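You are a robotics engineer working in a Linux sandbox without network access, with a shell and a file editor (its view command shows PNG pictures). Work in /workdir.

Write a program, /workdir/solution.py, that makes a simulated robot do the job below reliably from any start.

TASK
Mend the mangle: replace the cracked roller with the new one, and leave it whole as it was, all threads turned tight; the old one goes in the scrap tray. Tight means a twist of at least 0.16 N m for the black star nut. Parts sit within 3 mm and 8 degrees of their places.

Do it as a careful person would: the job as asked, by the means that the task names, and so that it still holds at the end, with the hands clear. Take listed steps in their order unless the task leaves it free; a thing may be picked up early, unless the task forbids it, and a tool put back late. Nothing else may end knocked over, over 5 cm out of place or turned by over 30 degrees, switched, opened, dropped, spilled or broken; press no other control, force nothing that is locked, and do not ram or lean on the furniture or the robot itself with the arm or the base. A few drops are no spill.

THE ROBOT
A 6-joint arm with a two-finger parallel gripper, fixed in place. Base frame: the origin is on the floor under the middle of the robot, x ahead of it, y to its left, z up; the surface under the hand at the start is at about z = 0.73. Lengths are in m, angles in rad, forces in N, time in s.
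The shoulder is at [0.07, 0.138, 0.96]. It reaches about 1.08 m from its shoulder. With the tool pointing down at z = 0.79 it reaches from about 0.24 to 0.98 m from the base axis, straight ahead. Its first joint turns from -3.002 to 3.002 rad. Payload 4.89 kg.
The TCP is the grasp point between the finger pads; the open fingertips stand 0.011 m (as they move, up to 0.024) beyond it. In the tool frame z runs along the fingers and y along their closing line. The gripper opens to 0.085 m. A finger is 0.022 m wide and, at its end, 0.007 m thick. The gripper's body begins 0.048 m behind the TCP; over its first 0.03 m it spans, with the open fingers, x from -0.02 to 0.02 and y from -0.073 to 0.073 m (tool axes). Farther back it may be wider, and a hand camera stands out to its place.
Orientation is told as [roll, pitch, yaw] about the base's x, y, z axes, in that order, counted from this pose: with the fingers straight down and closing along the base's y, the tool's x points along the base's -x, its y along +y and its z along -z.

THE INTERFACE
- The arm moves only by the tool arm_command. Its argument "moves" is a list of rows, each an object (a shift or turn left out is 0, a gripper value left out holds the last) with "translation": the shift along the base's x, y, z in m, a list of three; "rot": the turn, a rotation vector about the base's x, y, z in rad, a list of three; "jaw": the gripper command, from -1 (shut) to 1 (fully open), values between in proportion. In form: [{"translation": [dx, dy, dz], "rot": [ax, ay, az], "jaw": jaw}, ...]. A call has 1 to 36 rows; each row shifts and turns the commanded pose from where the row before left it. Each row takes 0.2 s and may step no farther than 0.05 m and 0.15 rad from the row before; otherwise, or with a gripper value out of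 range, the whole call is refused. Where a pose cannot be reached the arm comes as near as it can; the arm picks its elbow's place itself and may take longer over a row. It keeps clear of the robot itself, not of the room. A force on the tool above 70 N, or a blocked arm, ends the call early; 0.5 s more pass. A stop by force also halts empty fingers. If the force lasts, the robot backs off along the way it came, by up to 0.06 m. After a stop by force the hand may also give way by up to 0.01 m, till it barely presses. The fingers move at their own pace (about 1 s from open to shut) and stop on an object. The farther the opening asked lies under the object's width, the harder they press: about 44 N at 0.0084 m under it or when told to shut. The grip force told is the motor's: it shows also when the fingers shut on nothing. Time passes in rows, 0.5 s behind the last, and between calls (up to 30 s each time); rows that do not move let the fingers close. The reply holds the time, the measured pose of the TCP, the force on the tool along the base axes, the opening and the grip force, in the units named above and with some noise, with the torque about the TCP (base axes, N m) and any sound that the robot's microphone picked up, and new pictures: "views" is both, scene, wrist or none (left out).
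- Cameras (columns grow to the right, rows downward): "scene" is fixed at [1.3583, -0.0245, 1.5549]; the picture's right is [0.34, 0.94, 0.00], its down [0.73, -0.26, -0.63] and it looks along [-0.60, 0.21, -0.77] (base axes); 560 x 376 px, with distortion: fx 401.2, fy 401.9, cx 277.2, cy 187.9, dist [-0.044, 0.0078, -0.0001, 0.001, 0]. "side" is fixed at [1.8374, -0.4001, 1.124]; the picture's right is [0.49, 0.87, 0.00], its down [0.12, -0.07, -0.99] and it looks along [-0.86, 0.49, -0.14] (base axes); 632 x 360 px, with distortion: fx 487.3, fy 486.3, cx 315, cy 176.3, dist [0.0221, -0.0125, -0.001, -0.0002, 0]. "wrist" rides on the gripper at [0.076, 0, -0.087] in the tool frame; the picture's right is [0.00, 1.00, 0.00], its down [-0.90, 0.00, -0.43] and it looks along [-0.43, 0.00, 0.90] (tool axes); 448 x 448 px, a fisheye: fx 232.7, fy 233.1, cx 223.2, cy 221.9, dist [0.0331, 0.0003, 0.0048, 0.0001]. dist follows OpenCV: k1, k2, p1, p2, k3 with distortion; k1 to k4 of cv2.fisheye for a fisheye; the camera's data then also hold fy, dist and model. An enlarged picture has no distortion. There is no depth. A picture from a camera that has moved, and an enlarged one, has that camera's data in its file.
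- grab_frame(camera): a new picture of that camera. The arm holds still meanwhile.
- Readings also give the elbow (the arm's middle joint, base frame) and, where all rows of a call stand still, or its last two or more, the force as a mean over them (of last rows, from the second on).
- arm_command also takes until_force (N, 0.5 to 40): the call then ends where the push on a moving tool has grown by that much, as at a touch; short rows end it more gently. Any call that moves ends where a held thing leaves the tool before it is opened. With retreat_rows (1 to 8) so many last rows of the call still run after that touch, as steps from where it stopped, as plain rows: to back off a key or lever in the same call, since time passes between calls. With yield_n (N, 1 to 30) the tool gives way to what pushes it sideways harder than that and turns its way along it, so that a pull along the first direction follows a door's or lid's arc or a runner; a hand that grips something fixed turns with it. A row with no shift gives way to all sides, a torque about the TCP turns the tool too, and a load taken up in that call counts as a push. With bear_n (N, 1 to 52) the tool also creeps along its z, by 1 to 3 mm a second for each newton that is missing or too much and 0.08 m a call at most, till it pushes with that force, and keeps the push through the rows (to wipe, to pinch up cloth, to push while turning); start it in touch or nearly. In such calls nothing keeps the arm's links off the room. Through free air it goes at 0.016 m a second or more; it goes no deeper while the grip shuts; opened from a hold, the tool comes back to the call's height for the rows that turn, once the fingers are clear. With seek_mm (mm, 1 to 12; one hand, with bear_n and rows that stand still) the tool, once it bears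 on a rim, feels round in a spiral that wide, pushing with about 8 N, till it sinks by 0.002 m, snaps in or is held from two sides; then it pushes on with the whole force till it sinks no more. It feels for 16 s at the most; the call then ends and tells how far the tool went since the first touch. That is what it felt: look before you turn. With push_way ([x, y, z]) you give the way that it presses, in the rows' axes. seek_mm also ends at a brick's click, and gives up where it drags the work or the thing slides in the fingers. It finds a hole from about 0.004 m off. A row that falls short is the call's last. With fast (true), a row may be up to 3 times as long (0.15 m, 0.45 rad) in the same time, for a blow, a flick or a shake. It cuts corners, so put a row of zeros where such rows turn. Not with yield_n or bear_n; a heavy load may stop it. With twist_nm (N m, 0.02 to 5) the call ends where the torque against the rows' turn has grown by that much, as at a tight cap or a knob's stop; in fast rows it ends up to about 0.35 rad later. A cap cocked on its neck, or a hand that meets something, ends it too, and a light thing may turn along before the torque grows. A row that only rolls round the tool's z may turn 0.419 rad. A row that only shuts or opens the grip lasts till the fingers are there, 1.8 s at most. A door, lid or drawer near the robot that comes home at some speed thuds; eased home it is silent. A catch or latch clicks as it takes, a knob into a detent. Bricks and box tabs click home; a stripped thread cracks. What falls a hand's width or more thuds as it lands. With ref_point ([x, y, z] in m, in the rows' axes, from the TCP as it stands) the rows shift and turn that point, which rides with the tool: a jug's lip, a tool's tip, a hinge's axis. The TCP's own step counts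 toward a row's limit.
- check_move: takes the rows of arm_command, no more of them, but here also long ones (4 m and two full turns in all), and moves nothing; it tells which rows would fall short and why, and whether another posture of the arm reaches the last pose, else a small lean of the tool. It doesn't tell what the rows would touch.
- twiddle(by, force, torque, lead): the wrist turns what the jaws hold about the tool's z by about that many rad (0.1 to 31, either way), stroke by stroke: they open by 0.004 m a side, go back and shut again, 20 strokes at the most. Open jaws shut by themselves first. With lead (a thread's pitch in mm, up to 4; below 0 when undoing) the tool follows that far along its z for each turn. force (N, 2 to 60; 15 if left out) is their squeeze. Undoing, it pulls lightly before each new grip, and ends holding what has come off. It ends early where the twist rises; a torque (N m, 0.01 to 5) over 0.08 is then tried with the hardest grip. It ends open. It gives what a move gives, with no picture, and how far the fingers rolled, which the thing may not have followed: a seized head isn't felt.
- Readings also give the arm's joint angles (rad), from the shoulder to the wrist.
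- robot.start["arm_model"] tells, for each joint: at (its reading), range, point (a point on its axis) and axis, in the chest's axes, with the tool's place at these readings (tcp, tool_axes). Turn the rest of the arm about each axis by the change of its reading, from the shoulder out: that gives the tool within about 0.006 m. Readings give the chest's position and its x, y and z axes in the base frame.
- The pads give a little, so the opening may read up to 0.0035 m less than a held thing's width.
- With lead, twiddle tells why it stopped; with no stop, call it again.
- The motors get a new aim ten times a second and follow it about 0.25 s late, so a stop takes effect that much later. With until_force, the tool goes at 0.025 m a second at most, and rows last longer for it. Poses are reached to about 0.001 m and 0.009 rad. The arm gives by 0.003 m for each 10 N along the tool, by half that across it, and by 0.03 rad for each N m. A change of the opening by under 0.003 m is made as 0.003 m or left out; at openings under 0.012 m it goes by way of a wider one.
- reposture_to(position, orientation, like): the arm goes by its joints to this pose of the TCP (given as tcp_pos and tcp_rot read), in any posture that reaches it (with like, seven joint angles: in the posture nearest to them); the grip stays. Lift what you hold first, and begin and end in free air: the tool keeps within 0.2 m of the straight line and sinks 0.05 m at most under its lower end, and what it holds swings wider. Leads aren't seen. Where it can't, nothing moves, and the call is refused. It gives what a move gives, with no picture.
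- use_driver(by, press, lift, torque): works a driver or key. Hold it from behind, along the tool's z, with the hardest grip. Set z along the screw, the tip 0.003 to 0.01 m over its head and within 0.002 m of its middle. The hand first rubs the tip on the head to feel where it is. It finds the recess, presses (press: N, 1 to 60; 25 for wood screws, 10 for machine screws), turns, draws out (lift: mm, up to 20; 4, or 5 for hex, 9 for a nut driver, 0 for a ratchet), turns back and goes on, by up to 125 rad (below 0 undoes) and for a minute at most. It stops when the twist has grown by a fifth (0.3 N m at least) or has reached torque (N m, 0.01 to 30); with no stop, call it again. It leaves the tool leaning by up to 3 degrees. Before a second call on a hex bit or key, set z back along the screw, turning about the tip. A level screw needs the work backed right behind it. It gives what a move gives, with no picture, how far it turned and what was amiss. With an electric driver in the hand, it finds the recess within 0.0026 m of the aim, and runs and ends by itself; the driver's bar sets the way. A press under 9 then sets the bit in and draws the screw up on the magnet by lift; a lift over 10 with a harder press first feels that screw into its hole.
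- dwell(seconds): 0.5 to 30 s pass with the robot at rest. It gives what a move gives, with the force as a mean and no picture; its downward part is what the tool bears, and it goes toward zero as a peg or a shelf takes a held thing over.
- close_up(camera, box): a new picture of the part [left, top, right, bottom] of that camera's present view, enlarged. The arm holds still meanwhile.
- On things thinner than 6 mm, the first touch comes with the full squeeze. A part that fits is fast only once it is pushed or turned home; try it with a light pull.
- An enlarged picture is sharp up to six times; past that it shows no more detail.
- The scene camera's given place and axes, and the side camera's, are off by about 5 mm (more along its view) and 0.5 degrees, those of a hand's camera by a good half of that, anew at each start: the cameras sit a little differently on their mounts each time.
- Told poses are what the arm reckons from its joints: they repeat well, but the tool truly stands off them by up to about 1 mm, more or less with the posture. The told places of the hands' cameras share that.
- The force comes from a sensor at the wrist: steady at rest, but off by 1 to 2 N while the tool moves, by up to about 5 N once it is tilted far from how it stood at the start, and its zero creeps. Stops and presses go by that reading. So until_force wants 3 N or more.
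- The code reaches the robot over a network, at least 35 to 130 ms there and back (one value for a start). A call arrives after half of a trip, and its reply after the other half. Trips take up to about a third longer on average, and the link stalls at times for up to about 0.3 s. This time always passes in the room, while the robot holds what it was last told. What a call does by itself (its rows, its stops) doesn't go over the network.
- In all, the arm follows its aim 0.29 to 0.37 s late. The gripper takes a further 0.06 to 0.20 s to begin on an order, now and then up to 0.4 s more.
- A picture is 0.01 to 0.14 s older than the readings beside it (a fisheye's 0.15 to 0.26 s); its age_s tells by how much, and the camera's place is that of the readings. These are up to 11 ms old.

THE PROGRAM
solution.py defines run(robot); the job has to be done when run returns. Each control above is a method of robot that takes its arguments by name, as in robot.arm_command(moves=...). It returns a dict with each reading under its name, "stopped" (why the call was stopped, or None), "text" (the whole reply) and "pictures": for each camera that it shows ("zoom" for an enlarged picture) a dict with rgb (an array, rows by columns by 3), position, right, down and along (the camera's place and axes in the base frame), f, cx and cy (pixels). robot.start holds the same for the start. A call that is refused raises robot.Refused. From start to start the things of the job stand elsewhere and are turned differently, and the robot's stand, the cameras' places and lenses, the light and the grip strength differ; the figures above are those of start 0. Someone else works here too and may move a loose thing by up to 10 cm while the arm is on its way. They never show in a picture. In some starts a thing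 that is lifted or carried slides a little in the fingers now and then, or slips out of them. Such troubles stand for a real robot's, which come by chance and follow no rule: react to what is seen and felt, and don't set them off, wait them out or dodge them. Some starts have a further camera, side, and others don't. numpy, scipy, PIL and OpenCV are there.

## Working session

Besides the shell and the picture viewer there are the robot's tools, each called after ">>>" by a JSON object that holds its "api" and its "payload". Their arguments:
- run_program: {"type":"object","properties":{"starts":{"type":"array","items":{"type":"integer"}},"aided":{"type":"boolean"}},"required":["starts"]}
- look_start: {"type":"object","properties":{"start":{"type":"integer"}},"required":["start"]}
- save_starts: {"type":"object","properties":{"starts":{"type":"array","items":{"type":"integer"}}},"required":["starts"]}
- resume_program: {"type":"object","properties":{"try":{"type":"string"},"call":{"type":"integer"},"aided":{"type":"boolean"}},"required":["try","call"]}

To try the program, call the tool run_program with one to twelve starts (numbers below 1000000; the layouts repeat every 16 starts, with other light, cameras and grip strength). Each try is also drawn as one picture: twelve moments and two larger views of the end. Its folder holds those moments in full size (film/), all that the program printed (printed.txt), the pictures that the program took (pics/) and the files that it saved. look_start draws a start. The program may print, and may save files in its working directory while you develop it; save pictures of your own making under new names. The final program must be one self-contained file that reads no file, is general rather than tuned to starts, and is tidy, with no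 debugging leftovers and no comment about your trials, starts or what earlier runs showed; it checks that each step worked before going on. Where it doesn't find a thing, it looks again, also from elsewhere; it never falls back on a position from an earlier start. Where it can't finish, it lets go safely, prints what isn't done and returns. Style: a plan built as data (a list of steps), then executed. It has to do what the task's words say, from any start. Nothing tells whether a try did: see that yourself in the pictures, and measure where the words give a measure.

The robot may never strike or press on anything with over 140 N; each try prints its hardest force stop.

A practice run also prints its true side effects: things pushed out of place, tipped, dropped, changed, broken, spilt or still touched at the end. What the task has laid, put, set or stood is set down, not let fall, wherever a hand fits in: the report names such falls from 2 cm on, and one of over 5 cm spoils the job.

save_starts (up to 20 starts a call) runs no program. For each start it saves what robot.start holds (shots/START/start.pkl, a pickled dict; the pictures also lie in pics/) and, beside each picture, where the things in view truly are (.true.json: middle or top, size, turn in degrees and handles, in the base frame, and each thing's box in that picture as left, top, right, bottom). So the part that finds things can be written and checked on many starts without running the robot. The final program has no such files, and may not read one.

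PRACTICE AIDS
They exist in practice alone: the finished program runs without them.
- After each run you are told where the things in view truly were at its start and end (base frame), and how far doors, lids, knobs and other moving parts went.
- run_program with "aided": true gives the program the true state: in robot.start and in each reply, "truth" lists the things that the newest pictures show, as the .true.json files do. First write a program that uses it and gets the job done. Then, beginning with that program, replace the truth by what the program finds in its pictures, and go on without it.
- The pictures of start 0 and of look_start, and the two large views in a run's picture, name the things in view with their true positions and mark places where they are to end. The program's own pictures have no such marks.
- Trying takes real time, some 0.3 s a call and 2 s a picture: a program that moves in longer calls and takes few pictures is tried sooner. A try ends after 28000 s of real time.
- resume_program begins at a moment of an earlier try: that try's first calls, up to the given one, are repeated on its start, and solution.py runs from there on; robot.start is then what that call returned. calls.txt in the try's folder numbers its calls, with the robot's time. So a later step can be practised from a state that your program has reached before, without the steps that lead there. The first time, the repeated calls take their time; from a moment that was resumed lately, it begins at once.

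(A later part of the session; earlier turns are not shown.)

```bash
cd /workdir && cat dev/p3_arm.py dev/p4_place.py
```

```text
# ---------------------------------------------------------------- the arm

SHOULDER = np.array([0.06, 0.0, 0.96])
LONGEST = 0.805  # the most that the arm is stretched, from shoulder to wrist
SPIN = 2.8  # how far the wrist is rolled to either side
TRAVEL = 0.905  # at this height the hand and its load clear the mangle
GIVE = 0.00015  # m that the arm yields to each newton across the hand


class Trouble(Exception):
    """Something did not work out; the step is tried anew."""


def posture(hand):
    """With the hand in this pose: the way that the arm points, how far it is stretched and where its wrist's joints are."""
    last = hand(0.242 * Z)
    heading = np.arctan2(*(last - SHOULDER)[1::-1]) - np.arcsin(min(0.134 / radius_of(last), 1))
    side = turn(heading * Z) @ Y
    middle = last - 0.1 * unit(np.cross(side, hand.R[:, 2]))
    first = middle - 0.134 * side
    return heading, norm(first - SHOULDER), np.array([first, middle, last])


def spin_of(hand):
    return wrap(posture(hand)[0] - hand.yaw)


def upright(place, spin):
    return Pose.flat(place, posture(Pose(place))[0] - spin)


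def within_reach(hand, pivot=None):
    """The hand's pose, leaned outward about pivot as little as the arm's length needs."""
    pivot = Pose(hand.p if pivot is None else pivot)
    side = turn(posture(hand)[0] * Z) @ Y
    for angle in np.arange(0, 0.6, 0.01):
        leaned = Pose(pivot.p, turn(-angle * side)) * pivot.inv() * hand
        if posture(leaned)[1] <= LONGEST:
            return leaned
    raise Trouble('the place is out of reach')


def outward(place):
    return unit((place - SHOULDER) * [1, 1, 0])


def radius_of(place):
    return norm(place[..., :2] - SHOULDER[:2])


class Arm:
    """Moves the hand to poses. hand is its measured pose, aim the pose that it was last sent to.

    back is a line on the table, as a point and its normal, behind which tall things may overhang.
    blocked lists the poses that the hand was kept from.
    """

    def __init__(self, robot):
        self.robot = robot
        self.read(robot.start)
        self.aim, self.back, self.blocked = self.hand, (np.zeros(2), np.zeros(2)), []

    def behind(self, places):
        return (places[..., :2] - self.back[0]) @ self.back[1]

    def read(self, reply):
        self.hand = Pose(reply['tcp_pos'], Rotation.from_euler('xyz', reply['tcp_rot']).as_matrix())
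        self.width, self.spin = reply['gripper_width'], reply['joint angles'][-1]
        self.force, self.twist = np.array(reply['wrist_force']), reply['moment'][2]
        self.stopped = reply['stopped']

    def send(self, rows, **options):
        """Runs rows and tells whether all of them ran."""
        for first in range(0, len(rows), 36):
            batch = rows[first:first + 36]
            try:
                self.reply = self.robot.arm_command(moves=batch, **options)
            except self.robot.Refused as refusal:
                raise Trouble(f'a move was refused ({refusal})')
            self.read(self.reply)
            for row in batch:
                self.aim = Pose(self.aim.p + row.get('translation', 0), turn(row.get('rot', 0 * Z)) @ self.aim.R)
            if self.stopped:
                self.aim = self.hand
                return False
        return True

    def rows(self, poses, step, swivel=0.14):
        rows, last = [], self.aim
        for pose in poses:
            shift, spin = pose.p - last.p, rotvec(pose.R @ last.R.T)
            count = int(np.ceil(max(norm(shift) / step, norm(spin) / swivel, 1e-6)))
            rows += [dict(translation=(shift / count).tolist(), rot=(spin / count).tolist())] * count
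            last = pose
        return rows

    def go(self, *poses, step=0.04):
        """Moves through free air; far back it keeps low and goes by feel."""
        poses = [pose.at_height(min(pose.p[2], np.interp(self.behind(pose.p), (0.04, 0.07, 0.14), (1.3, TRAVEL, 0.83)))) for pose in poses]
        wary = max(self.behind(pose.p) for pose in (self.aim, *poses)) > 0.04
        if not self.send(self.rows(poses, step), **({'until_force': 15} if wary else {})):
            self.blocked.append(poses[-1])
            raise Trouble(f'the arm was stopped ({self.stopped})')
        miss = np.r_[self.hand.p - self.aim.p, rotvec(self.hand.R @ self.aim.R.T)]
        share = 0.3 if norm(miss[:3]) < 0.003 and norm(miss[3:]) < 0.03 else 1
        self.aim = Pose(self.aim.p + share * miss[:3], turn(share * miss[3:]) @ self.aim.R)

    def travel(self, goal, step=0.04, height=TRAVEL):
        """Goes up, across and down to goal, with the wrist kept inside its range."""
        start, path = self.aim, []
        spins = self.spin, spin_of(goal)
        if norm((goal.p - start.p)[:2]) > 0.008 or abs(spins[1] - spins[0]) > 0.08:
            a, b = (pose.at_height(max(pose.p[2], height)) for pose in (start, goal))
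            swivel = posture(b)[0] - spins[1] - posture(a)[0] + spins[0]
            count = int(np.ceil(max(norm(b.p - a.p) / (0.95 * step), abs(swivel) / 0.125, 1)))
            for share in np.linspace(0, 1, count + 1)[int(start.p[2] >= height - 0.002):]:
                place = Pose(a.p + share * (b.p - a.p), turn(a.lean + share * (b.lean - a.lean)))
                path.append(within_reach(place * Pose.flat(0 * Z, posture(place)[0] - np.interp(share, (0, 1), spins))))
        self.go(*path, *([] if path and goal.p[2] >= height else [goal]), step=step)

    def feel(self, goal, force=6, step=0.003):
        """Creeps toward goal and tells whether it met something on the way."""
        return not self.send(self.rows([goal], step), until_force=force)

    def settle(self):
        """Lets the held part, which bears on a rim, feel round for its hole."""
        self.send([dict(translation=[0, 0, 0])] * 2, bear_n=8, seek_mm=4, push_way=[0, 0, -1])
        self.aim = self.hand

    def wipe(self, shift):
        """Slides the hand along while it bears down."""
        self.send(self.rows([self.aim + shift], 0.003), bear_n=6, push_way=[0, 0, -1])
        self.aim = self.hand

    def rise(self, height=TRAVEL):
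        if self.aim.p[2] < height:
            self.go(within_reach(self.aim.at_height(height)))

    def jaws(self, width):
        self.send([dict(jaw=float(np.clip(width / 0.0425 - 1, -1, 1)))])

    def roll(self, spin, lead=0.0, step=0.4, **options):
        """Rolls the wrist to spin, following a thread of this lead, and tells whether it got there."""
        angle = self.spin - spin
        count = int(np.ceil(max(abs(angle) / step, 1e-6)))
        row = dict(rot=(self.aim.R[:, 2] * angle / count).tolist(), translation=[0, 0, lead * angle / count / (2 * np.pi)])
        return self.send([row] * count, **options)

    def picture(self):
        self.send([dict(translation=[0, 0, 0])], views='wrist')
        return self.reply['pictures']['wrist']


# ---------------------------------------------------------------- the things and where they are

SEEN, FOUND, SURE = 0.35, 0.42, 0.5  # the agreements at which a thing counts as seen, as found when lost, and as beyond doubt
CELL = 0.005  # of the table's map
HIGH = 1.06  # the hand's height for an overview


def lie(height, roll=0, pitch=0):
    """A way to lie on the table: the height of the origin, and the turn from upright in degrees."""
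    return Pose(height * Z, turn(np.radians([roll, pitch, 0])))


class Thing:
    """Something on the table. lies: the ways in which it may lie there; period: the turn that leaves it alike."""

    def __init__(self, name, shape, lies=(lie(0),), period=np.pi, slack=ON_TABLE):
        self.name, self.shape, self.lies, self.period, self.slack = name, shape, lies, period, slack
        self.size = np.abs(shape.corners).max()
        self.long = self.size > 0.05
        self.phases = np.arange(4) * period / 4 if shape is NUT else [0]
        self.pose, self.seated, self.astray = None, False, False

    @property
    def tumbled(self):
        return self.pose.R[2, 2] < 0.85

    def alike(self, pose):
        return [pose * Pose.flat(0 * Z, yaw) for yaw in np.arange(0, 6.28, self.period)]

    def nearest_alike(self, pose, other):
        return max(self.alike(pose), key=lambda twin: np.trace(twin.R.T @ other.R))

    def off(self, a, b):
        """How far its ends lie apart in two poses."""
        axis = 2 if self.shape is NUT else 0
        b = self.nearest_alike(b, a)
        return norm(a.p - b.p) + self.size * angle_between(a.R[:, axis], b.R[:, axis])


class Part(Thing):
    """seat: its place in the frame; grip: the TCP from its middle; depth: how far it is lifted to come clear."""

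    def __init__(self, name, shape, lies, seat, grip, depth, period=np.pi):
        super().__init__(name, shape, lies, period, np.array([0.01, 0.01, 1e-5, 0.03, 0.03, 0.2]))
        self.seat, self.grip, self.depth = Pose(seat), np.array(grip), depth
        self.seated = shape is not NEW_ROLLER
        self.bite, self.tight = None, False

    def width(self, hand):
        """Its width between the fingers of the hand in this pose."""
        return 0.0296 if self.shape is NUT else np.ptp(self.shape.corners, axis=0)[np.abs(hand.R[:, 1] @ self.pose.R).argmax()]


class Workplace:
    """Keeps track of the things and of the free table by the cameras."""

    def __init__(self, robot):
        self.robot, self.arm = robot, Arm(robot)
        self.frame = Thing('mangle', FRAME, slack=ON_TABLE + [0, 0, 0.004, 0.012, 0.012, 0])
        self.tray, self.cradle = Thing('scrap tray', TRAY), Thing('cradle', CRADLE)
        self.bar = Part('spring bar', BAR, [lie(0.006), lie(0.014, 90)], (0, 0, 0.102), (-0.012, 0, 0.02), 0.039)
        self.old = Part('cracked roller', OLD_ROLLER, [lie(0.015), lie(0.019)], (0, 0, 0.06), (0, 0, 0.0135), 0.037)
        self.new = Part('new roller', NEW_ROLLER, [lie(0.015), lie(0.027)], (0, 0, 0.06), (0, 0, 0.0135), 0.037)
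        ends = (('first', -1), ('second', 1))
        lies = [lie(0.013), lie(0.0126, 180), lie(0.0116, 0, 90), lie(0.016, 90), lie(0.016, 48.6)]
        self.blocks = [Part(f'{name} block', BLOCK, lies, (end * CHEEK_X, 0, 0.0826), (0, 0, 0.0265), 0.017) for name, end in ends]
        lies = [lie(0.008), lie(0.008, 180), lie(0.0145, 90)]
        self.nuts = [Part(f'{name} nut', NUT, lies, (end * STUD_X, 0, 0.1158), (0, 0, 0.019), 0.027, np.pi / 3) for name, end in ends]
        self.parts = [self.bar, self.old, self.new, *self.blocks, *self.nuts]
        self.things = {thing.name: thing for thing in (self.frame, self.tray, self.cradle, *self.parts)}
        self.held = self.hold = self.span = None
        self.fix = np.zeros(6)
        self.grid = self.table = None
        self.far_views = [View(robot.start['pictures']['wrist'], blockers=[(hand_shape(self.arm.width), self.arm.hand)])]

    def known(self, *without):
        return [(thing.shape, thing.pose) for thing in self.things.values() if thing.pose and thing not in without]

    def mangle(self):
        return [self.frame] + [part for part in self.parts if part.seated]

    def riders(self):
        return [(part.shape, self.frame.pose.inv() * part.pose if part.pose else part.seat) for part in self.mangle()[1:]]

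    def put(self, thing, pose):
        """Notes a thing's pose, and that of what goes with it."""
        if thing is self.frame:
            for part, (_, place) in zip(self.mangle()[1:], self.riders()):
                part.pose = pose * place
        elif thing is self.new and not thing.astray and abs(pose.p[2] - TABLE - thing.lies[1].p[2]) < 0.004:
            self.cradle.pose = Pose.flat(pose.at_height(TABLE).p, pose.yaw)
        thing.pose = pose

    def move(self, goal):
        """Brings the hand to goal, more slowly with a part in it."""
        self.arm.travel(goal, 0.025 if self.held else 0.04)

    def look(self, lifted=True):
        """A view from the hand's camera; it also tells how the held part lies in the fingers."""
        view = View(self.arm.picture(), self.fix, [(hand_shape(self.arm.width), self.arm.hand)])
        self.mind_grip()
        self.balance(view)
        if self.held:
            self.see_held(view, lifted)
        return view

    def balance(self, view):
        bare = circle(self.frame.pose.p, Z, 0.16, 60)[:, :2] if self.table is None else self.grid[::4, ::4][self.table[::4, ::4]]
        view.balance(np.c_[bare, np.full(len(bare), TABLE)], self.known())

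    def mind_grip(self):
        """Follows the held part with the hand, and notices when it is gone."""
        part = self.held
        if part:
            part.pose = self.arm.hand * self.hold
            if self.arm.width < self.span - 0.005:
                self.held, part.seated, part.astray = None, False, True
                part.pose = Pose.flat(part.pose.at_height(TABLE + part.lies[0].p[2]).p, part.pose.yaw)
                raise Trouble(f'the {part.name} has slipped out')

    def see_held(self, view, lifted):
        """Notes how the held part lies in the fingers. Once it is lifted, a slide counts only if it explains the picture clearly better."""
        part, axes = self.held, turn(self.arm.hand.yaw * Z)

        def matched(shifts, pitches, sideways=1e-5, down=1e-5):
            slack = np.array([sideways, 0.0005, down, 0.01, 0.04, 0.2 if part.shape is NUT else 0.01])
            guesses = [Pose(part.pose.p + axes @ shift, turn(pitch * axes[:, 1]) @ part.pose.R @ turn(phase * Z))
                       for shift, pitch, phase in itertools.product(shifts, pitches, part.phases)]
            poses = [fit([view], part.shape, guess, slack, axes=axes)[0] for guess in guesses]
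            return best(((view.agreement(part.shape, pose), pose) for pose in poses if pose.p[2] < part.pose.p[2] + 0.0005), (0, None))

        score, pose = matched([0 * Z], [0], sideways=1e-5 if lifted else 0.001)
        if lifted and score < SURE + 0.2:
            sunk = matched([-0.002 * Z, -0.005 * Z], (0, -0.1, 0.1), down=0.002)
            shifted = matched([-0.003 * X, 0.003 * X], (0, -0.1, 0.1), sideways=0.002)
            score, pose = best([(score, pose), (sunk[0] - 0.1, sunk[1]), (shifted[0] - 0.15, shifted[1])])
        if score >= SEEN:
            part.pose, self.hold = pose, self.arm.hand.inv() * pose

    def match(self, views, thing, guess, reach):
        """The thing's pose fitted from a guess, and its score: of several views, two must bear it out."""
        riders = self.riders() if thing is self.frame else []
        slack = thing.slack * ([0.1, 0.1, 1, 1, 1, 1] if thing.seated else [1, 1, 1, 3, 3, 1] if thing.astray else 1)
        if thing.astray or thing.seated and len(views) > 1:
            slack[2] = 0.003
        pose, _ = fit(views, thing.shape, guess, slack, reach, riders)
        if any(other is not thing and other.shape is thing.shape and other.pose and norm(other.pose.p - pose.p) < 0.02 for other in self.parts):
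            return 0.0, pose
        riders = [(shape, pose * place) for shape, place in riders]
        score = second_best(view.agreement(thing.shape, pose, riders, not thing.seated) for view in views)
        return score * (self.credit(views, thing, pose) if thing.astray else 1), pose

    def headroom(self, part, pose):
        """How far a part in this pose keeps from sinking into the table or into another thing."""
        points = pose(np.vstack([part.shape.corners, thin(part.shape.points, 200)]))
        return min([points[:, 2].min() - TABLE] + [shape.gap(place.inv()(points), painted=True) for shape, place in self.known(part)])

    def credit(self, views, part, pose):
        """How far a stray part may be believed in this pose. A small one must also show its colour, and should lie on the plain table."""
        credit = ramp(self.headroom(part, pose), -0.0055, -0.0025)
        if not part.long:
            credit *= ramp(second_best(view.colouring(part.shape, pose) for view in views), 0.3, 0.8)
            credit *= 1 if self.room([])(pose.p) > 0.01 else 0.7
        return credit

    def guesses(self, views, thing, way, centre, radius):
        """Where in these views the thing may lie in this way, as (score, pose) pairs."""
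        shape = thing.shape.joined(self.riders()) if thing is self.frame else thing.shape
        shape = Shape(shape.spacing).joined([(shape, Pose(R=way.R))])
        cell = np.clip(thing.size / 40, 0.0015, 0.004) * (2 if radius > 0.3 else 1)
        period, flips = (thing.period, [0]) if abs(way.R[2, 2]) > 0.99 else (2 * np.pi, [0, np.pi])
        yaws = np.linspace(0, period, int(period / min(1.6 * cell / thing.size, 0.2)), endpoint=False)
        allowed = None if self.table is None else self.on_table
        found = [guess for view in views for guess in search(view, shape, TABLE + way.p[2], centre, radius, cell, yaws, allowed)]
        return [(score, pose * Pose(R=turn(flip * Z) @ way.R)) for score, pose in ranked(found, 3 + len(views)) for flip in flips]

    def spot(self, views, thing, radius=0.15, least=SEEN):
        """Matches a thing where it was last, or else within radius of there, and tells whether it was seen."""
        if thing.seated and not self.spot(views, self.frame, radius):
            return False
        last = (self.frame.pose * thing.seat).at_height(thing.pose.p[2]) if thing.seated else thing.pose
        starts = [last] if last else []
        if thing.astray:
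            cant = 0.12 * Y if thing.long else 0.22 * X
            starts += [self.frame.pose * thing.seat * Pose(lift * Z, turn(side * cant))
                       for lift in np.arange(0, thing.depth, 0.004) for side in ((0,) if thing.shape is NUT else (0, -1, 1))]
        views = [view.past(self.known(*(self.mangle() if thing is self.frame else [thing]))) for view in views]
        found = [self.match(views, thing, start * Pose.flat(0 * Z, phase), 0.004) for start in starts for phase in thing.phases]
        if thing.astray or not thing.seated and best(found, (0,))[0] < SURE:
            ways = [way for way in thing.lies if thing.astray or abs(way.R[2, 2] - (last or Pose()).R[2, 2]) < 0.3]
            guesses = [guess for way in ways for _, guess in self.guesses(views, thing, way, (last or self.frame.pose).p, radius)]
            if thing.astray and not thing.long:
                guesses += [guess for way in ways for _, guess in self.guesses(views, thing, way + BASE_TOP * Z, self.frame.pose.p, 0.14)[:2]]
            found += [self.match(views, thing, guess, 0.008) for guess in guesses]
            if thing.long:
                found += [self.match(views, thing, pose + shift, 0.008) for _, pose in ranked(found, 2) for shift in circle(0 * Z, Z, 0.012, 6)]
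        score, pose = best(found, (0, None))
        if score >= least:
            self.put(thing, thing.nearest_alike(pose, last or pose))
        return score >= least

    def views_round(self, place, height):
        """Views to all sides from over a place, or from as near as nothing overhangs."""
        place, views = place[:2] - max(self.arm.behind(place), 0) * self.arm.back[1], []
        for spin in np.copysign(2.1, self.arm.spin) * np.array([1, 0, -1]):
            self.move(within_reach(upright([*place, height], spin)))
            views.append(self.look())
        return views

    def sweep(self, thing):
        """Looks for a lost thing from high over the mangle, then from over the middle of the table on either side."""
        middle = self.room([])(self.grid)
        places = self.grid[(middle > 0.75 * middle.max()) & (np.abs(radius_of(self.grid) - 0.64) < 0.2)]
        stands, views = [self.frame.pose.p[:2]], []
        for _ in range(3):
            views += self.views_round(stands[-1], HIGH)
            if self.spot(views[-6:], thing, 0.55, FOUND):
                return
            if len(places):
                stands.append(places[np.min([norm(places - stand) for stand in stands], 0).argmax()])
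        raise Trouble(f'the {thing.name} is not to be found')

    def seek(self, thing):
        """Looks for a thing from all round its last place, then farther off; a part may lie in any way."""
        if thing.seated:
            self.seek(self.frame)
        thing.astray, thing.seated = thing in self.parts, False
        if not self.held:
            self.arm.jaws(0.06)
        for radius in (0.25, 0.1, 0.1, 0.1):
            before = thing.pose.p
            if not self.spot(self.views_round(before, TRAVEL), thing, radius, FOUND):
                self.sweep(thing)
            elif norm(thing.pose.p - before) < 0.03:
                if thing.astray:
                    thing.astray, thing.seated = False, thing.off(thing.pose, self.frame.pose * thing.seat) < 0.014
                return
        raise Trouble(f'the {thing.name} is not seen from near by')

    def find(self, thing, stand):
        """Goes to the pose stand(), which depends on the thing, till the thing is seen where that pose assumes it."""
        for _ in range(4):
            before = thing.pose
            self.move(stand())
            if not self.spot([self.look()], thing):
                self.seek(thing)
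                self.move(stand())
            if thing.off(before, thing.pose) < 0.008:
                return
        raise Trouble(f'the {thing.name} is seen at ever new places')

    def covered(self, things, margin=0.0):
        """The map's cells under these (shape, pose) pairs."""
        cells = np.zeros(self.grid.shape[:2], np.uint8)
        for shape, pose in things:
            corners = np.round((pose(shape.corners)[:, 1::-1] - self.grid[0, 0, ::-1]) / CELL).astype(np.int32)
            cv2.fillConvexPoly(cells, cv2.convexHull(corners), 1)
        return ndimage.distance_transform_edt(cells == 0) * CELL <= margin if things else cells > 0

    def map_table(self, views):
        """Notes the plain table round the mangle, with that under the known things."""
        self.grid = level_grid(self.frame.pose.p, 0.7, CELL)
        votes = 0
        for view in views:
            rgb, seen = view.past(self.known()).top_view(self.grid, TABLE)
            slope = norm(np.dstack(np.gradient(np.log(rgb + 8), axis=(0, 1))))
            plain = (view.likeness(rgb, 'table') > 0.5) & (slope < 0.12)
            votes = votes + np.where(plain, 1, -1) * (seen & (norm(self.grid - view.camera.p[:2]) < 0.65))
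        bare = (votes > 0) | self.covered(self.known(), 0.02) | (votes == 0) & self.covered(self.known(), 0.05)
        patches, _ = ndimage.label(ndimage.binary_opening(bare, iterations=2))
        self.table = patches == patches[len(patches) // 2, len(patches) // 2]

    def on_table(self, places):
        planes = ConvexHull(self.grid[self.table]).equations
        return (places @ planes[:, :2].T + planes[:, 2]).max(-1) < 0.02

    def room(self, things):
        """A function that tells how far points are from these things and from the table's edge."""
        distance = ndimage.distance_transform_edt(np.pad(self.table & ~self.covered(things), 1)) * CELL

        def clearance(points):
            cells = np.clip(np.round((points[..., :2] - self.grid[0, 0]) / CELL).astype(int) + 1, 0, len(distance) - 1)
            return distance[cells[..., 0], cells[..., 1]]
        return clearance

    def gap(self, hand, part, width=0.05):
        """How near the hand in this pose, opened to width, comes to anything but the part."""
        own, gaps = hand_shape(width, ample=True), [1.0]
        for shape, pose in self.known(*(self.mangle() if part.seated else [part])):
            if norm((pose.p - hand.p)[:2]) < 0.35:
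                place = hand.inv() * pose
                gaps += [own.gap(place(np.vstack([shape.corners, shape.edges(Z)[0]]))), shape.gap(place.inv()(own.corners), painted=True) + 0.002]
        return min(gaps)

    def awkward(self, hand, part, spin=None, width=0.05):
        """The cost of a pose of the hand: it should have room, be within reach, keep the wrist in front and take little turning."""
        own, (_, stretch, joints) = spin_of(hand), posture(hand)
        return (abs(own - (self.arm.spin if spin is None else spin)) + 0.5 * abs(own) * (spin is None) + 100 * (abs(own) > SPIN)
                + 1000 * max(0.008 - self.gap(hand, part, width), 0) + 1000 * max(stretch - LONGEST, 0)
                + 200 * max(self.arm.behind(joints[2]) - 0.06, 0))
```

```bash
cd /workdir && sed -n 1,330p dev/p5_job.py
```

```text
# ---------------------------------------------------------------- the steps

SNUG, FIRM = 0.15, 0.5  # N m: the twist at which a nut has come down, and that to which it is drawn up
HOLDS, STEADY = 0.27, 0.21  # N m that a tight nut withstands backward, for a moment or for several steps
PLAY = 0.0025  # how far a part may stay above its place
REGRIP = 2.4  # the wrist's roll at which a stroke begins
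DRAG = 0.06  # how far a part is slid out of a tight spot
TIP = -0.52  # the hand's pitch when it takes a tumbled part to tip it up


class Job(Workplace):

    def __init__(self, robot):
        super().__init__(robot)
        self.way_home = Pose()
        self.hints, self.shunned = [], []

    # ------------------------------------------------------------ looking round

    def take_hints(self):
        """Where the fixed cameras seem to show the mangle, and after that a fan of places before the arm."""
        hints = []
        for name, picture in self.robot.start['pictures'].items():
            if name != 'wrist':
                hints += self.guesses([View(picture)], self.frame, lie(0), SHOULDER + 0.3 * X, 1.0)[:2 if name == 'scene' else 1]
        self.hints = [pose for _, pose in ranked(hints, 3) if 0.3 < radius_of(pose.p) < 1.1]
        for angle in (0, -0.6, 0.6, -1.2, 1.2):
            self.hints.append(Pose(SHOULDER + turn(angle * Z) @ outward(self.arm.hand.p) * 0.7).at_height(TABLE))

    def find_mangle(self):
        """Checks one hint after the other with the hand's camera, from a safe distance."""
        home = np.array(self.robot.start['tcp_pos'])
        for _ in self.hints:
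            hint, self.hints = self.hints[0], self.hints[1:] + self.hints[:1]
            spin = np.copysign(1.57, self.arm.spin)
            for radius, z in ((radius_of(home), max(home[2], 1.02)), (max(radius_of(hint.p) - 0.25, 0.4), 1.02)):
                self.move(upright((SHOULDER + radius * outward(hint.p)) * [1, 1, 0] + z * Z, spin))
            self.put(self.frame, hint)
            self.far_views.append(self.look())
            if self.spot(self.far_views[-1:], self.frame, 0.3, SURE):
                for view in self.far_views:
                    self.balance(view)
                return
        raise Trouble('the mangle is not to be found')

    def survey(self):
        """Looks at the mangle from all round: that corrects the hand camera's told place and shows the free table.

        The row of tray and new roller marks the back of the workplace.
        """
        frame = self.frame
        views = self.views_round(frame.pose.p, HIGH)
        for spin, end in zip(np.copysign(0.8, self.arm.spin) * np.array([3, 1, -1, -3]), (-1, 1, -1, 1)):
            place = frame.pose([0.06 * end, 0, 0])
            place[2] = TRAVEL
            self.move(within_reach(upright(place - max(radius_of(place) - 0.88, 0) * outward(place), spin)))
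            views.append(self.look())
        places = [frame.pose.p[:2] for view in views if self.spot([view], frame)]
        if len(places) < 5:
            self.find_mangle()
            raise Trouble('the mangle is not seen from all round')
        pose = Pose.flat([*np.mean(places, 0), TABLE], frame.pose.yaw)
        pose, fix = fit(views, FRAME.joined(self.riders()), pose, reach=0.012, fix=self.fix)
        pose, fix = fit(views, FRAME, pose, reach=0.003, others=self.riders(), fix=fix)
        self.put(frame, pose)
        if sum(view.agreement(FRAME, pose, self.known(frame)) < SEEN for view in views) > 1:
            raise Trouble('the views of the mangle do not agree')
        self.fix, frame.slack = fix, ON_TABLE
        for view in self.far_views:
            view.correct(fix)
        self.map_table(self.far_views + views)
        for thing in (self.new, self.tray):
            if not self.spot(self.far_views + views[:3], thing, 0.55):
                self.sweep(thing)
        self.new.pose = self.new.nearest_alike(self.new.pose, pose)
        self.map_table(self.far_views + views)
        point, way = self.tray.pose.p[:2], unit(np.cross(self.new.pose.p - self.tray.pose.p, Z))[:2]
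        self.arm.back = point, way * np.sign((point - pose.p[:2]) @ way)

    # ------------------------------------------------------------ taking and setting down

    def grasps(self, part, grip):
        """The poses in which the hand can take a part, each with its cost. Small loose parts may also be taken aslant or crosswise."""
        place = part.pose.p
        if part.tumbled and not part.long:
            axes, grip = self.tipping_axes(part)[0], 0.02 * Z
        else:
            axes = Pose.flat(place, part.pose.yaw)
        hands = [(0, pose * Pose(grip)) for pose in part.alike(axes)]
        if not part.seated and not part.long:
            for pose, yaw, pitch in itertools.product(part.alike(axes), (0, np.pi / 2), (0, -0.25, 0.25, -0.5, 0.5)):
                hands.append((8 + 4 * abs(pitch) + yaw, pose * Pose(R=turn(yaw * Z) @ turn(pitch * Y)) * Pose(grip + 0.004 * abs(pitch) * Z)))
        return [(cost + 20 * sum(norm(rotvec(hand.R @ other.R.T)) < 0.2 for other in self.setbacks(part)), within_reach(hand, place))
                for cost, hand in hands]

    def setbacks(self, part):
        """The poses at a loose part that the hand was kept from."""
        return [hand for hand in self.arm.blocked if norm((hand.p - part.pose.p)[:2]) < 0.035 and not part.seated]

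    def grasp(self, part, spin=None, grip=None):
        """Looks at a part and shuts the fingers on it."""
        arm = self.arm

        def hand():
            if part.shape is NUT and part.seated:
                return upright((self.frame.pose * part.seat).at_height(part.pose.p[2]).p + part.grip, arm.spin)
            choices = self.grasps(part, part.grip if grip is None else grip)
            return best((-cost - self.awkward(pose, part, spin), pose) for cost, pose in choices)[1]

        for stand in (lambda: within_reach(hand().at_height(TRAVEL)), lambda: hand() * Pose(0.032 * Z))[:1 + int(part.pose.p[2] < 0.825)]:
            self.open_for(part.width(hand()))
            self.find(part, stand)
        if part.shape is NUT and part.seated:
            arm.roll(self.biting(part, spin or 0))
        goal = hand()
        self.open_for(part.width(goal))
        if norm(rotvec(goal.R @ arm.aim.R.T)) > 0.15:
            self.move(goal * Pose(0.032 * Z))
        self.close_on(part, goal)

    def open_for(self, width):
        if abs(self.arm.width - width - 0.018) > 0.003:
            self.arm.jaws(width + 0.018)

    def close_on(self, part, goal):
        arm = self.arm
        arm.go(goal * Pose(0.03 * Z))
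        if arm.feel(goal, 8, 0.005):
            arm.blocked.append(goal)
            part.astray = not part.seated
            raise Trouble(f'the fingers met something on their way to the {part.name}')
        arm.jaws(0)
        if abs(arm.width - part.width(goal)) > 0.003:
            part.astray = not part.seated
            raise Trouble(f'the fingers have not got the {part.name}')
        self.span = arm.width
        self.note_hold(part)

    def note_hold(self, part):
        """The fingers centre a part and square it up, all but its tilt between the pads."""
        hold = self.arm.hand.inv() * part.pose
        across = unit(hold.R[1] * [1, 1, 0]) if part.shape is NUT else np.round(hold.R[1])
        self.held, self.hold = part, Pose(hold.p * [1, 0, 1], turn(swing(hold.R @ across, Y)) @ hold.R)

    def release(self, margin=0.016):
        part, self.held = self.held, None
        part.pose = self.arm.hand * self.hold
        part.bite = self.arm.hand.yaw - self.frame.pose.yaw if part.seated else None
        self.arm.jaws(self.span + margin)

    def lower(self):
        """Lets the held part down where it is, till it touches, and draws the hand back."""
        self.arm.feel(self.arm.aim.at_height(TABLE), 5)
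        self.held.astray = True
        self.release()
        self.arm.go(self.arm.aim * Pose(0.04 * Z))

    def draw_out(self, part, force=15):
        """Lifts the held part off its seat, unless it sticks. A stop eases the side load, so it goes on while it gains."""
        arm = self.arm
        low = reached = arm.aim.p[2]
        while arm.feel(arm.aim.at_height(low + part.depth), force, 0.004):
            self.mind_grip()
            if arm.aim.p[2] < reached + 0.003:
                arm.send(arm.rows([arm.aim.at_height(low)], 0.004))
                return False
            reached = arm.aim.p[2]
        part.seated = False
        return True

    def take(self, part):
        if self.held is not part:
            self.stand_up(part)
            self.grasp(part)
            self.look(lifted=False)
            if not self.draw_out(part):
                self.release()
                raise Trouble(f'the {part.name} sticks')
        if part.tumbled:
            self.lower()
            raise Trouble(f'the {part.name} is not upright')
        self.arm.rise()

    def carrying(self, place):
        """The hand's pose that brings the held part to this place, where it can the same way round as it was."""
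        part = self.held
        hands = [pose * self.hold.inv() for pose in part.alike(place)]
        costs = [self.awkward(hand, part) + 8 * (k > 0 and part.shape is not NUT) + 1000 * (hand.R[2, 2] < 0.7) for k, hand in enumerate(hands)]
        return hands[np.argmin(costs)]

    def set_down(self, part, place, base=None, depth=0.04):
        """Lowers the held part onto place(), which may depend on the thing base, and lets go once it lies there."""
        arm = self.arm

        def over(height):
            hand = self.carrying(place()) + depth * Z
            return within_reach(hand.at_height(max(hand.p[2], height)))

        if base:
            self.find(base, lambda: over(TRAVEL))
            self.find(base, lambda: over(0))
        else:
            self.move(over(0))
            self.look()
        goal = self.carrying(place())
        arm.go(goal + depth * Z)
        arm.feel(goal + -0.008 * Z)
        if base is self.frame and arm.hand.p[2] > goal.p[2] + PLAY:
            arm.settle()
        self.look()
        miss = abs(part.pose.p[2] - place().p[2]) + min(part.size, 0.1) * angle_between(part.pose.R[:, 2], place().R[:, 2]) / 2
        if miss > (0.007 if base else 0.012):
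            raise Trouble(f'the {part.name} does not come down onto its place')
        self.release()
        part.pose, part.seated = part.pose.at_height(place().p[2]), base is self.frame
        arm.go(arm.aim + 0.04 * Z)
        if miss > PLAY or not self.spot([self.look()], part):
            self.seek(part)
        if part.pose.p[2] > place().p[2] + PLAY or part.off(part.pose, place()) > (0.01 if base is self.frame else 0.025):
            raise Trouble(f'the {part.name} has not stayed in its place')

    def free_cells(self, clearance, stride):
        """Free places on the table within easy reach."""
        cells = self.grid[::stride, ::stride].reshape(-1, 2)
        return cells[(clearance(cells) > 0.03) & (np.abs(radius_of(cells) - 0.64) < 0.23)]

    def risk(self, cells):
        """What places cost for lying far back, near the table's edge or near an earlier mishap."""
        cost = 10 * np.maximum(self.arm.behind(cells) + 0.05, 0) + 1.5 * np.maximum(0.16 - self.room([])(cells), 0)
        return cost + sum(10 * np.maximum(0.12 - norm(cells - place[:2]), 0) for place in self.shunned)

    def free_spot(self, part, taken):
        """A place on the table near the mangle with room for the part and the fingers."""
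        clearance = self.room(taken)
        cells = self.free_cells(clearance, 2)
        risk = self.risk(cells)
        spine = np.linspace(-1, 1, 9)[:, None] * max(part.size - 0.016, 0) * X
        choices = []
        for swivel in np.radians(np.arange(-90, 90, 15) if part.long else [0]):
            yaw = self.frame.pose.yaw + swivel
            room = clearance(cells[:, None] + (spine @ turn(yaw * Z).T)[:, :2]).min(1)
            cost = risk + norm(cells - (self.frame.pose * part.seat).p[:2]) + 0.05 * abs(swivel) + 15 * np.maximum(0.065 - room, 0)
            choices += [(-cost[k], Pose.flat([*cells[k], TABLE], yaw) * part.lies[0]) for k in np.argsort(cost)[:8] if room[k] > 0.03]
        if not choices:
            raise Trouble(f'there is no room on the table for the {part.name}')
        return best(choices)[1]

    def lay_aside(self, part):
        self.take(part)
        taken = self.known(part)
        if self.bar.seated:
            taken.append((BAR, self.free_spot(self.bar, taken)))
        place = self.free_spot(part, taken)
        self.shunned.append(place.p)
        self.set_down(part, lambda: place)
        self.shunned.pop()

    def scrap(self, part):
        self.take(part)
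        self.set_down(part, lambda: self.tray.pose * part.lies[1], self.tray)

    def install(self, part):
        self.take(part)
        if not part.long and (self.hold.R[2, 2] < 0.98 or part.shape is BLOCK and abs(self.hold.R[1, 1]) < 0.9):
            self.lay_aside(part)
            self.take(part)
        short = FREE_RUN * (part.shape is NUT)
        self.set_down(part, lambda: self.frame.pose * part.seat + short * Z, self.frame, part.depth - short)

    # ------------------------------------------------------------ parts that have fallen

    @staticmethod
    def tipping_axes(part):
        """Level axes at a tumbled part's middle such that turning it about their y brings its top up; upside down, it has several."""
        ways = [pose.R[:, 0] for pose in part.alike(part.pose)] if part.pose.R[2, 2] < -0.85 else [-part.pose.R[:, 2]]
        return [Pose.flat(part.pose.p, np.arctan2(way[1], way[0])) for way in ways]

    def roomiest(self, part, choices):
        """Of these axes, those where the leaning hand and the wrist have the most room to tip the part, with their score."""
        clearance = self.room(self.known(part))

        def leeway(axes):
            _, stretch, joints = posture(axes * Pose(R=turn((TIP + np.pi / 2) * Y)))
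            if stretch > LONGEST - 0.02 or abs(spin_of(axes)) > 1.7:
                return -1.0
            return min(clearance(axes(np.outer(np.linspace(-0.1, 0.16, 8), X))).min(), clearance(joints).min(), 0.075)

        places = np.array([axes.p for axes in choices])
        costs = 0.05 * self.risk(places[:, :2]) + 0.01 * norm(places - part.pose.p)
        return best((leeway(axes) - cost, axes) for axes, cost in zip(choices, costs))

    def make_room(self, part):
        """Returns the axes about which a tumbled part can be tipped where it lies, or else carries it to a better place."""
        height = TABLE - (part.shape.corners @ part.pose.R[2]).min()
        cells = self.free_cells(self.room(self.known(part)), 6)
        most, roomy = self.roomiest(part, [upright([*cell, height], spin) for cell in cells for spin in (-1.5, -1, -0.5, 0.5, 1, 1.5)])
        score, axes = self.roomiest(part, self.tipping_axes(part))
        if score > most - 0.015:
            return axes
        self.grasp(part)
        self.arm.rise()
        place = roomy * self.tipping_axes(part)[0].inv() * part.pose
        self.set_down(part, lambda: place)
        return None

    def tip(self, part, axes):
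        """Turns a tumbled part toward upright, by a quarter turn at most."""
        arm = self.arm
        pitches = TIP + np.linspace(0, min(angle_between(part.pose.R[:, 2], Z), np.pi / 2), 13)
        hands = [axes * Pose(R=turn(pitch * Y)) * Pose(0.0205 * Z) for pitch in pitches]
        self.open_for(part.width(axes))
        self.move(axes + 0.08 * Z)
        self.close_on(part, hands[0])
        arm.go(*[hand + 0.02 * Z for hand in hands], step=0.01)
        self.mind_grip()
        self.lower()
        arm.go(axes + 0.1 * Z)

    def topple(self, bar):
        """Lays the bar over from its side onto its face."""
        self.grasp(bar, grip=0.026 * Z)
        lean = Pose(bar.pose.p + 0.015 * Z, turn(-0.6 * unit(bar.pose.lean)))
        self.arm.go(self.arm.aim + 0.015 * Z, lean * Pose(-bar.pose.p) * self.arm.aim, step=0.01)
        self.lower()

    def cramped(self, part):
        gaps = [self.gap(hand, part) for cost, hand in self.grasps(part, part.grip) if abs(spin_of(hand)) < SPIN]
        return max(gaps, default=0) < 0.002 or len(self.setbacks(part)) > 1
```

```bash
cd /workdir && sed -n 330,640p dev/p5_job.py; cat dev/t16.py
```

```text
        return max(gaps, default=0) < 0.002 or len(self.setbacks(part)) > 1

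    def drag_out(self, part):
        """Presses the shut fingertips on a part that lies too near something to be taken, and slides it toward the open table."""
        arm, clearance, choices = self.arm, self.room(self.known(part)), []
        top = part.pose.at_height(part.pose(part.shape.corners)[:, 2].max()).p
        least = min(self.headroom(part, part.pose), 0) - 0.001
        for way in circle(0 * Z, Z, 1, 12):
            if min(self.headroom(part, part.pose + share * DRAG * way) for share in np.linspace(0.1, 1, 6)) > least:
                room = clearance((part.pose + DRAG * way)(part.shape.corners)).min()
                for yaw, lean in itertools.product(np.arange(4) * np.pi / 2, (0, 0.25, 0.5, 0.7)):
                    axes = turn(lean * np.cross(Z, way)) @ turn((np.arctan2(way[1], way[0]) + yaw) * Z)
                    tips = SHUT_TIPS @ axes.T
                    hand = Pose(top - 0.002 * way - tips[tips[:, 2] < tips[:, 2].min() + 0.001].mean(0), axes)
                    cost = max(self.awkward(hand + share * DRAG * way, part, width=0) for share in (0, 0.5, 1))
                    choices.append((-cost - 200 * max(0.04 - room, 0) - 4 * lean, (hand, way)))
        if not choices:
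            raise Trouble(f'the {part.name} is hemmed in')
        hand, way = best(choices)[1]
        arm.jaws(0)
        self.move(hand + 0.04 * hand.R[:, 2])
        if arm.feel(hand + -0.004 * Z, 5) and arm.hand.p[2] < hand.p[2] + 0.005:
            arm.wipe(DRAG * way)
            part.pose += DRAG * way
        part.astray = True
        arm.go(arm.aim * Pose(0.04 * Z))

    def stand_up(self, part):
        """Finds a part that has gone astray, gets it out into the open and tips it till it stands upright."""
        for _ in range(9):
            if part.astray:
                self.seek(part)
                if not part.seated and self.cramped(part):
                    self.drag_out(part)
                    continue
            if not part.tumbled:
                return
            if part.long:
                self.topple(part)
            elif axes := self.make_room(part):
                self.tip(part, axes)
        raise Trouble(f'the {part.name} will not stand upright')

    # ------------------------------------------------------------ the nuts

    def biting(self, nut, spin):
        """The wrist's roll near spin at which the fingers meet the nut's rim as they left it, so that they don't turn it as they shut."""
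        if nut.bite is None:
            return spin
        return spin + wrap(upright(nut.pose.p, spin).yaw - self.frame.pose.yaw - nut.bite, nut.period)

    def regrip(self, nut, spin):
        """Takes the nut anew at another roll of the wrist, nearer to the stud's axis by the side load that it last felt."""
        arm, load = self.arm, self.arm.force
        self.release(0.011)
        shift = GIVE * (load - arm.force) * [1, 1, 0]
        spin = self.biting(nut, spin)
        arm.roll(spin)
        arm.go(upright(arm.aim.p + shift, spin))
        arm.jaws(0)
        self.note_hold(nut)
        self.mind_grip()

    def run_out(self, nut):
        """How far the hand holds the nut above its seat."""
        return self.arm.aim.p[2] - nut.grip[2] - nut.seat.p[2] - TABLE

    def unscrew(self, nut):
        self.stand_up(nut)
        if not nut.seated:
            return
        self.grasp(nut, REGRIP)
        for _ in range(14):
            if not self.arm.roll(-SPIN, PITCH * (self.run_out(nut) < FREE_RUN)):
                raise Trouble(f'the {nut.name} does not turn')
            if self.run_out(nut) > FREE_RUN and self.draw_out(nut, 6):
                return
            self.regrip(nut, REGRIP)
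        raise Trouble(f'the {nut.name} does not come off')

    def screw_down(self, nut):
        if not nut.seated:
            self.install(nut)
        self.doubt_nuts()
        self.grasp(nut, -REGRIP)
        for _ in range(14):
            near = self.run_out(nut) < 0.0012
            if self.arm.roll(SPIN, PITCH * (self.run_out(nut) > 0), 0.16 if near else 0.4, twist_nm=SNUG):
                self.regrip(nut, -REGRIP)
            elif self.run_out(nut) < 0.003:
                return self.tighten(nut)
            else:
                self.arm.roll(-SPIN, PITCH)
                raise Trouble(f'the {nut.name} binds before it is down')
        raise Trouble(f'the {nut.name} does not run down its thread')

    def draw_up(self, nut):
        """Turns the held nut in short steps till it takes the twist FIRM or the fingers slip on it; tells how far it gave."""
        arm, turned, gave, most = self.arm, 0.0, 0.0, 0.0
        while arm.twist < FIRM and (most < HOLDS or turned < gave + 0.7):
            if arm.spin > SPIN - 0.1:
                self.regrip(nut, -1.0)
            step = np.interp(arm.twist, (0.25, 0.45), (0.06, 0.03))
            if turned > 12 or not arm.roll(arm.spin + step):
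                raise Trouble(f'the {nut.name} does not get tight')
            turned += step
            if arm.twist > most + 0.03 or arm.twist < HOLDS / 2:
                most, gave = arm.twist, turned
        return gave

    def holds(self):
        """Whether the held nut withstands a try to turn it back."""
        twists = [0.0] * 4
        for _ in range(20):
            self.arm.roll(self.arm.spin - 0.012)
            twists.append(-self.arm.twist)
            if twists[-1] > HOLDS or np.mean(twists[-4:]) > STEADY:
                return True
        return False

    def doubt_nuts(self):
        for nut in self.nuts:
            nut.tight = False

    def tighten(self, nut):
        """Draws a nut up, tries it backward and draws it up again. Where it gives, the other nut is no longer sure."""
        arm = self.arm
        if self.held is not nut:
            self.grasp(nut, 0)
        elif abs(arm.spin) > 1.5:
            self.regrip(nut, 0)
        gave = self.draw_up(nut)
        holds = self.holds()
        if not holds:
            arm.roll(arm.spin - 0.6)
        if max(gave, self.draw_up(nut)) > 0.4:
            self.doubt_nuts()
        self.release()
        arm.rise()
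        nut.pose, nut.tight = nut.pose.at_height(TABLE + nut.seat.p[2]), holds

    def slacken(self, nut):
        self.grasp(nut, 1.5)
        self.arm.roll(-1.5, PITCH)
        self.release()
        self.arm.rise()

    def even_up(self):
        """Tightening one nut can ease the other: goes from one to the other till both hold. Failing that, begins anew with the weaker."""
        for anew in range(4):
            order = sorted(self.nuts, key=lambda nut: nut.tight)
            if anew:
                for nut in order:
                    self.slacken(nut)
                self.doubt_nuts()
            for nut in order * 2 + order[:1]:
                if not nut.tight:
                    self.tighten(nut)
            if all(nut.tight for nut in self.nuts):
                return
        print('  both nuts are drawn up, but one turns back more easily than the other')

    # ------------------------------------------------------------ the whole mangle

    def stand_for_mangle(self, home, margin, reach):
        """The free pose nearest to home that the mangle can be carried to, with both nuts within reach."""
        now, clearance = self.frame.pose, self.room(self.known(*self.mangle()))
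        outline = np.array([(x, y, 0) for x in np.linspace(-0.134, 0.134, 10) for y in both(0.054)] + [(x, 0, 0) for x in (-0.19, -0.14, 0.14, 0.19)])
        places = level_grid(home.p, 0.3, 0.01).reshape(-1, 1, 2)
        least, choices = min(clearance(now(outline)).min(), 0.015), []
        for swivel in np.radians(np.arange(-60, 61, 10)):
            change = wrap(home.yaw + swivel - now.yaw, np.pi)
            rooms = [clearance(now.p[:2] + share * (places - now.p[:2]) + (outline @ turn((now.yaw + share * change) * Z).T)[:, :2]).min(1)
                     for share in np.linspace(0, 1, 7)[1:]]
            studs = places + np.outer(both(STUD_X), turn((now.yaw + change) * Z)[:2, 0])
            cost = (norm(places[:, 0] - home.p[:2]) + 0.1 * abs(swivel) + 4 * np.maximum(margin - rooms[-1], 0)
                    + 100 * (np.min(rooms, 0) < least) + 100 * (radius_of(studs).max(1) > reach))
            choices.append((-cost.min(), Pose.flat([*places[cost.argmin(), 0], TABLE], now.yaw + change)))
        merit, pose = best(choices)
        if merit < -100:
            raise Trouble('there is no free way for the mangle')
        return pose

    def shift_mangle(self, margin, reach):
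        """Carries the whole mangle by its bar, just clear of the table, and notes its way home."""
        arm, frame = self.arm, self.frame
        self.grasp(self.bar, 0, 0.005 * Z)
        home = frame.pose * self.way_home
        goal = self.stand_for_mangle(home, margin, reach)
        self.held, start = None, arm.aim
        try:
            arm.go(start + 0.013 * Z, step=0.003)
            arm.send(arm.rows([goal * frame.pose.inv() * start + 0.013 * Z], 0.012, 0.06))
            self.put(frame, Pose.flat((arm.hand * start.inv() * frame.pose).at_height(TABLE).p, arm.hand.yaw - start.yaw + frame.pose.yaw))
            arm.send(arm.rows([arm.aim.at_height(start.p[2] - 0.001)], 0.003))
            arm.jaws(0.05)
            arm.rise()
            self.find(frame, lambda: within_reach(arm.aim.at_height(0.93)))
        finally:
            self.way_home = frame.pose.inv() * home
        if frame.off(frame.pose, goal) > 0.015:
            raise Trouble('the mangle has not arrived')

    def draw_near(self):
        if max(radius_of(self.frame.pose(nut.seat.p)) for nut in self.nuts) > 0.885:
            self.shift_mangle(0.04, 0.86)

    def put_back(self):
        if self.frame.off(self.way_home, Pose()) > 0.015:
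            self.shift_mangle(0.005, np.inf)

    def inspect(self):
        """Looks the closed mangle over from all round; a nut that is not down on the bar is screwed on anew."""
        views = self.views_round(self.frame.pose.p, 0.93)
        for part in (self.bar, *self.nuts):
            if not self.spot(views, part):
                self.seek(part)
        for nut in self.nuts:
            if not nut.seated or nut.pose.p[2] > TABLE + nut.seat.p[2] + PLAY:
                self.unscrew(nut)
                self.install(nut)
                self.screw_down(nut)
                self.even_up()
                raise Trouble(f'the {nut.name} was not down on the bar')
        if self.bar.off(self.bar.pose, self.frame.pose * self.bar.seat) > 0.012:
            raise Trouble('the spring bar is not seen in its place')

    def withdraw(self):
        """Sets down whatever is still in the hand, and brings the hand clear."""
        if self.held:
            self.lower()
        self.arm.rise()
        place = (self.frame.pose or self.arm.hand).at_height(1.0).p
        self.move(within_reach(upright(place - 0.1 * outward(place), self.arm.spin)))

    def recover(self, afresh):
        """Brings the hand up into free air, with the part if that is loose in it; afresh: the part is laid aside, to be taken anew."""
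        if self.held and self.held.seated:
            self.release()
        try:
            self.mind_grip()
        except Trouble as trouble:
            print(f'  {trouble}')
        if not self.held:
            self.arm.jaws(0.05)
        self.arm.rise()
        if self.held and afresh:
            self.lay_aside(self.held)


PLAN = [
    ('look for the mangle', Job.take_hints),
    ('make sure of the mangle', Job.find_mangle),
    ('survey the table', Job.survey),
    ('bring the mangle within reach', Job.draw_near),
    ('unscrew the {}', Job.unscrew, 'first nut'),
    ('lay the {} aside', Job.lay_aside, 'first nut'),
    ('unscrew the {}', Job.unscrew, 'second nut'),
    ('lay the {} aside', Job.lay_aside, 'second nut'),
    ('lay the {} aside', Job.lay_aside, 'spring bar'),
    ('lay the {} aside', Job.lay_aside, 'first block'),
    ('lay the {} aside', Job.lay_aside, 'second block'),
    ('put the {} in the scrap tray', Job.scrap, 'cracked roller'),
    ('fit the {}', Job.install, 'new roller'),
    ('fit the {}', Job.install, 'first block'),
    ('fit the {}', Job.install, 'second block'),
    ('fit the {}', Job.install, 'spring bar'),
    ('set the {} on its stud', Job.install, 'first nut'),
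    ('screw the {} down', Job.screw_down, 'first nut'),
    ('set the {} on its stud', Job.install, 'second nut'),
    ('screw the {} down', Job.screw_down, 'second nut'),
    ('make sure that both nuts are tight', Job.even_up),
    ('look the mangle over', Job.inspect),
    ('put the mangle back', Job.put_back),
    ('withdraw the hand', Job.withdraw),
]


def attempt(job, step, names, tries=8):
    for number in range(tries):
        try:
            if number:
                job.recover(afresh=number % 2 == 0)
            step(job, *(job.things[name] for name in names))
            return True
        except (Trouble, ValueError, RuntimeError) as trouble:
            print(f'  {trouble}')
    return False


def run(robot):
    job = Job(robot)
    for number, (words, step, *names) in enumerate(PLAN):
        print(words.format(*names))
        if not attempt(job, step, names):
            attempt(job, lambda job: job.recover(afresh=True), (), 1)
            attempt(job, Job.withdraw, (), 2)
            print('Not done: ' + '; '.join(words.format(*names) for words, _, *names in PLAN[number:]))
            return
    print('The mangle is mended.')
from capl import *
g['builtins']=type('B',(),{'print':staticmethod(lambda *a,**k:None)})
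class Stop(Exception): pass
for run,idx in (('020_start50',0),('020_start53',3),('020_start52',5),('020_start61',2),('020_start62',2),('020_start64',1),('020_start55',2),('020_start52',1),('020_start54',2),('020_start61',1)):
    c=cases(run)[idx]; j,views,th,t=build(c); ok=j.spot(views,th,c['args'][0],FOUND); th.astray=False
    t0=time.time(); cr=j.cramped(th); G=j.grasps(th,th.grip); b=best((-c_-j.awkward(h,th),h) for c_,h in G)
    F=j.frame.pose.inv()
    print(run,c['i'],th.name,ok,'in frame',ps(F*th.pose),'behind %.2f'%j.arm.behind(th.pose.p),'cramped',cr,'best %.1f gap %.1f lean %.2f'%(b[0],j.gap(b[1],th)*1000,norm(b[1].lean)),'%.1fs'%(time.time()-t0))
    if cr:
        def mv(goal): print('   drag hand',ps(F*goal),'lean',(F.R@goal.lean).round(2)*10,'gap %.1f'%(1000*j.gap(goal*Pose(-.04*Z),th,0)),'spin %.1f'%spin_of(goal))
        j.move=mv; j.arm.jaws=lambda w:None; j.arm.feel=lambda *a:True; j.arm.hand=Pose(); j.arm.go=lambda *a:None; j.arm.wipe=lambda s:print('   wipe',F.R@s*1000)
        t0=time.time(); j.drag_out(th); print('   %.1fs'%(time.time()-t0))
```

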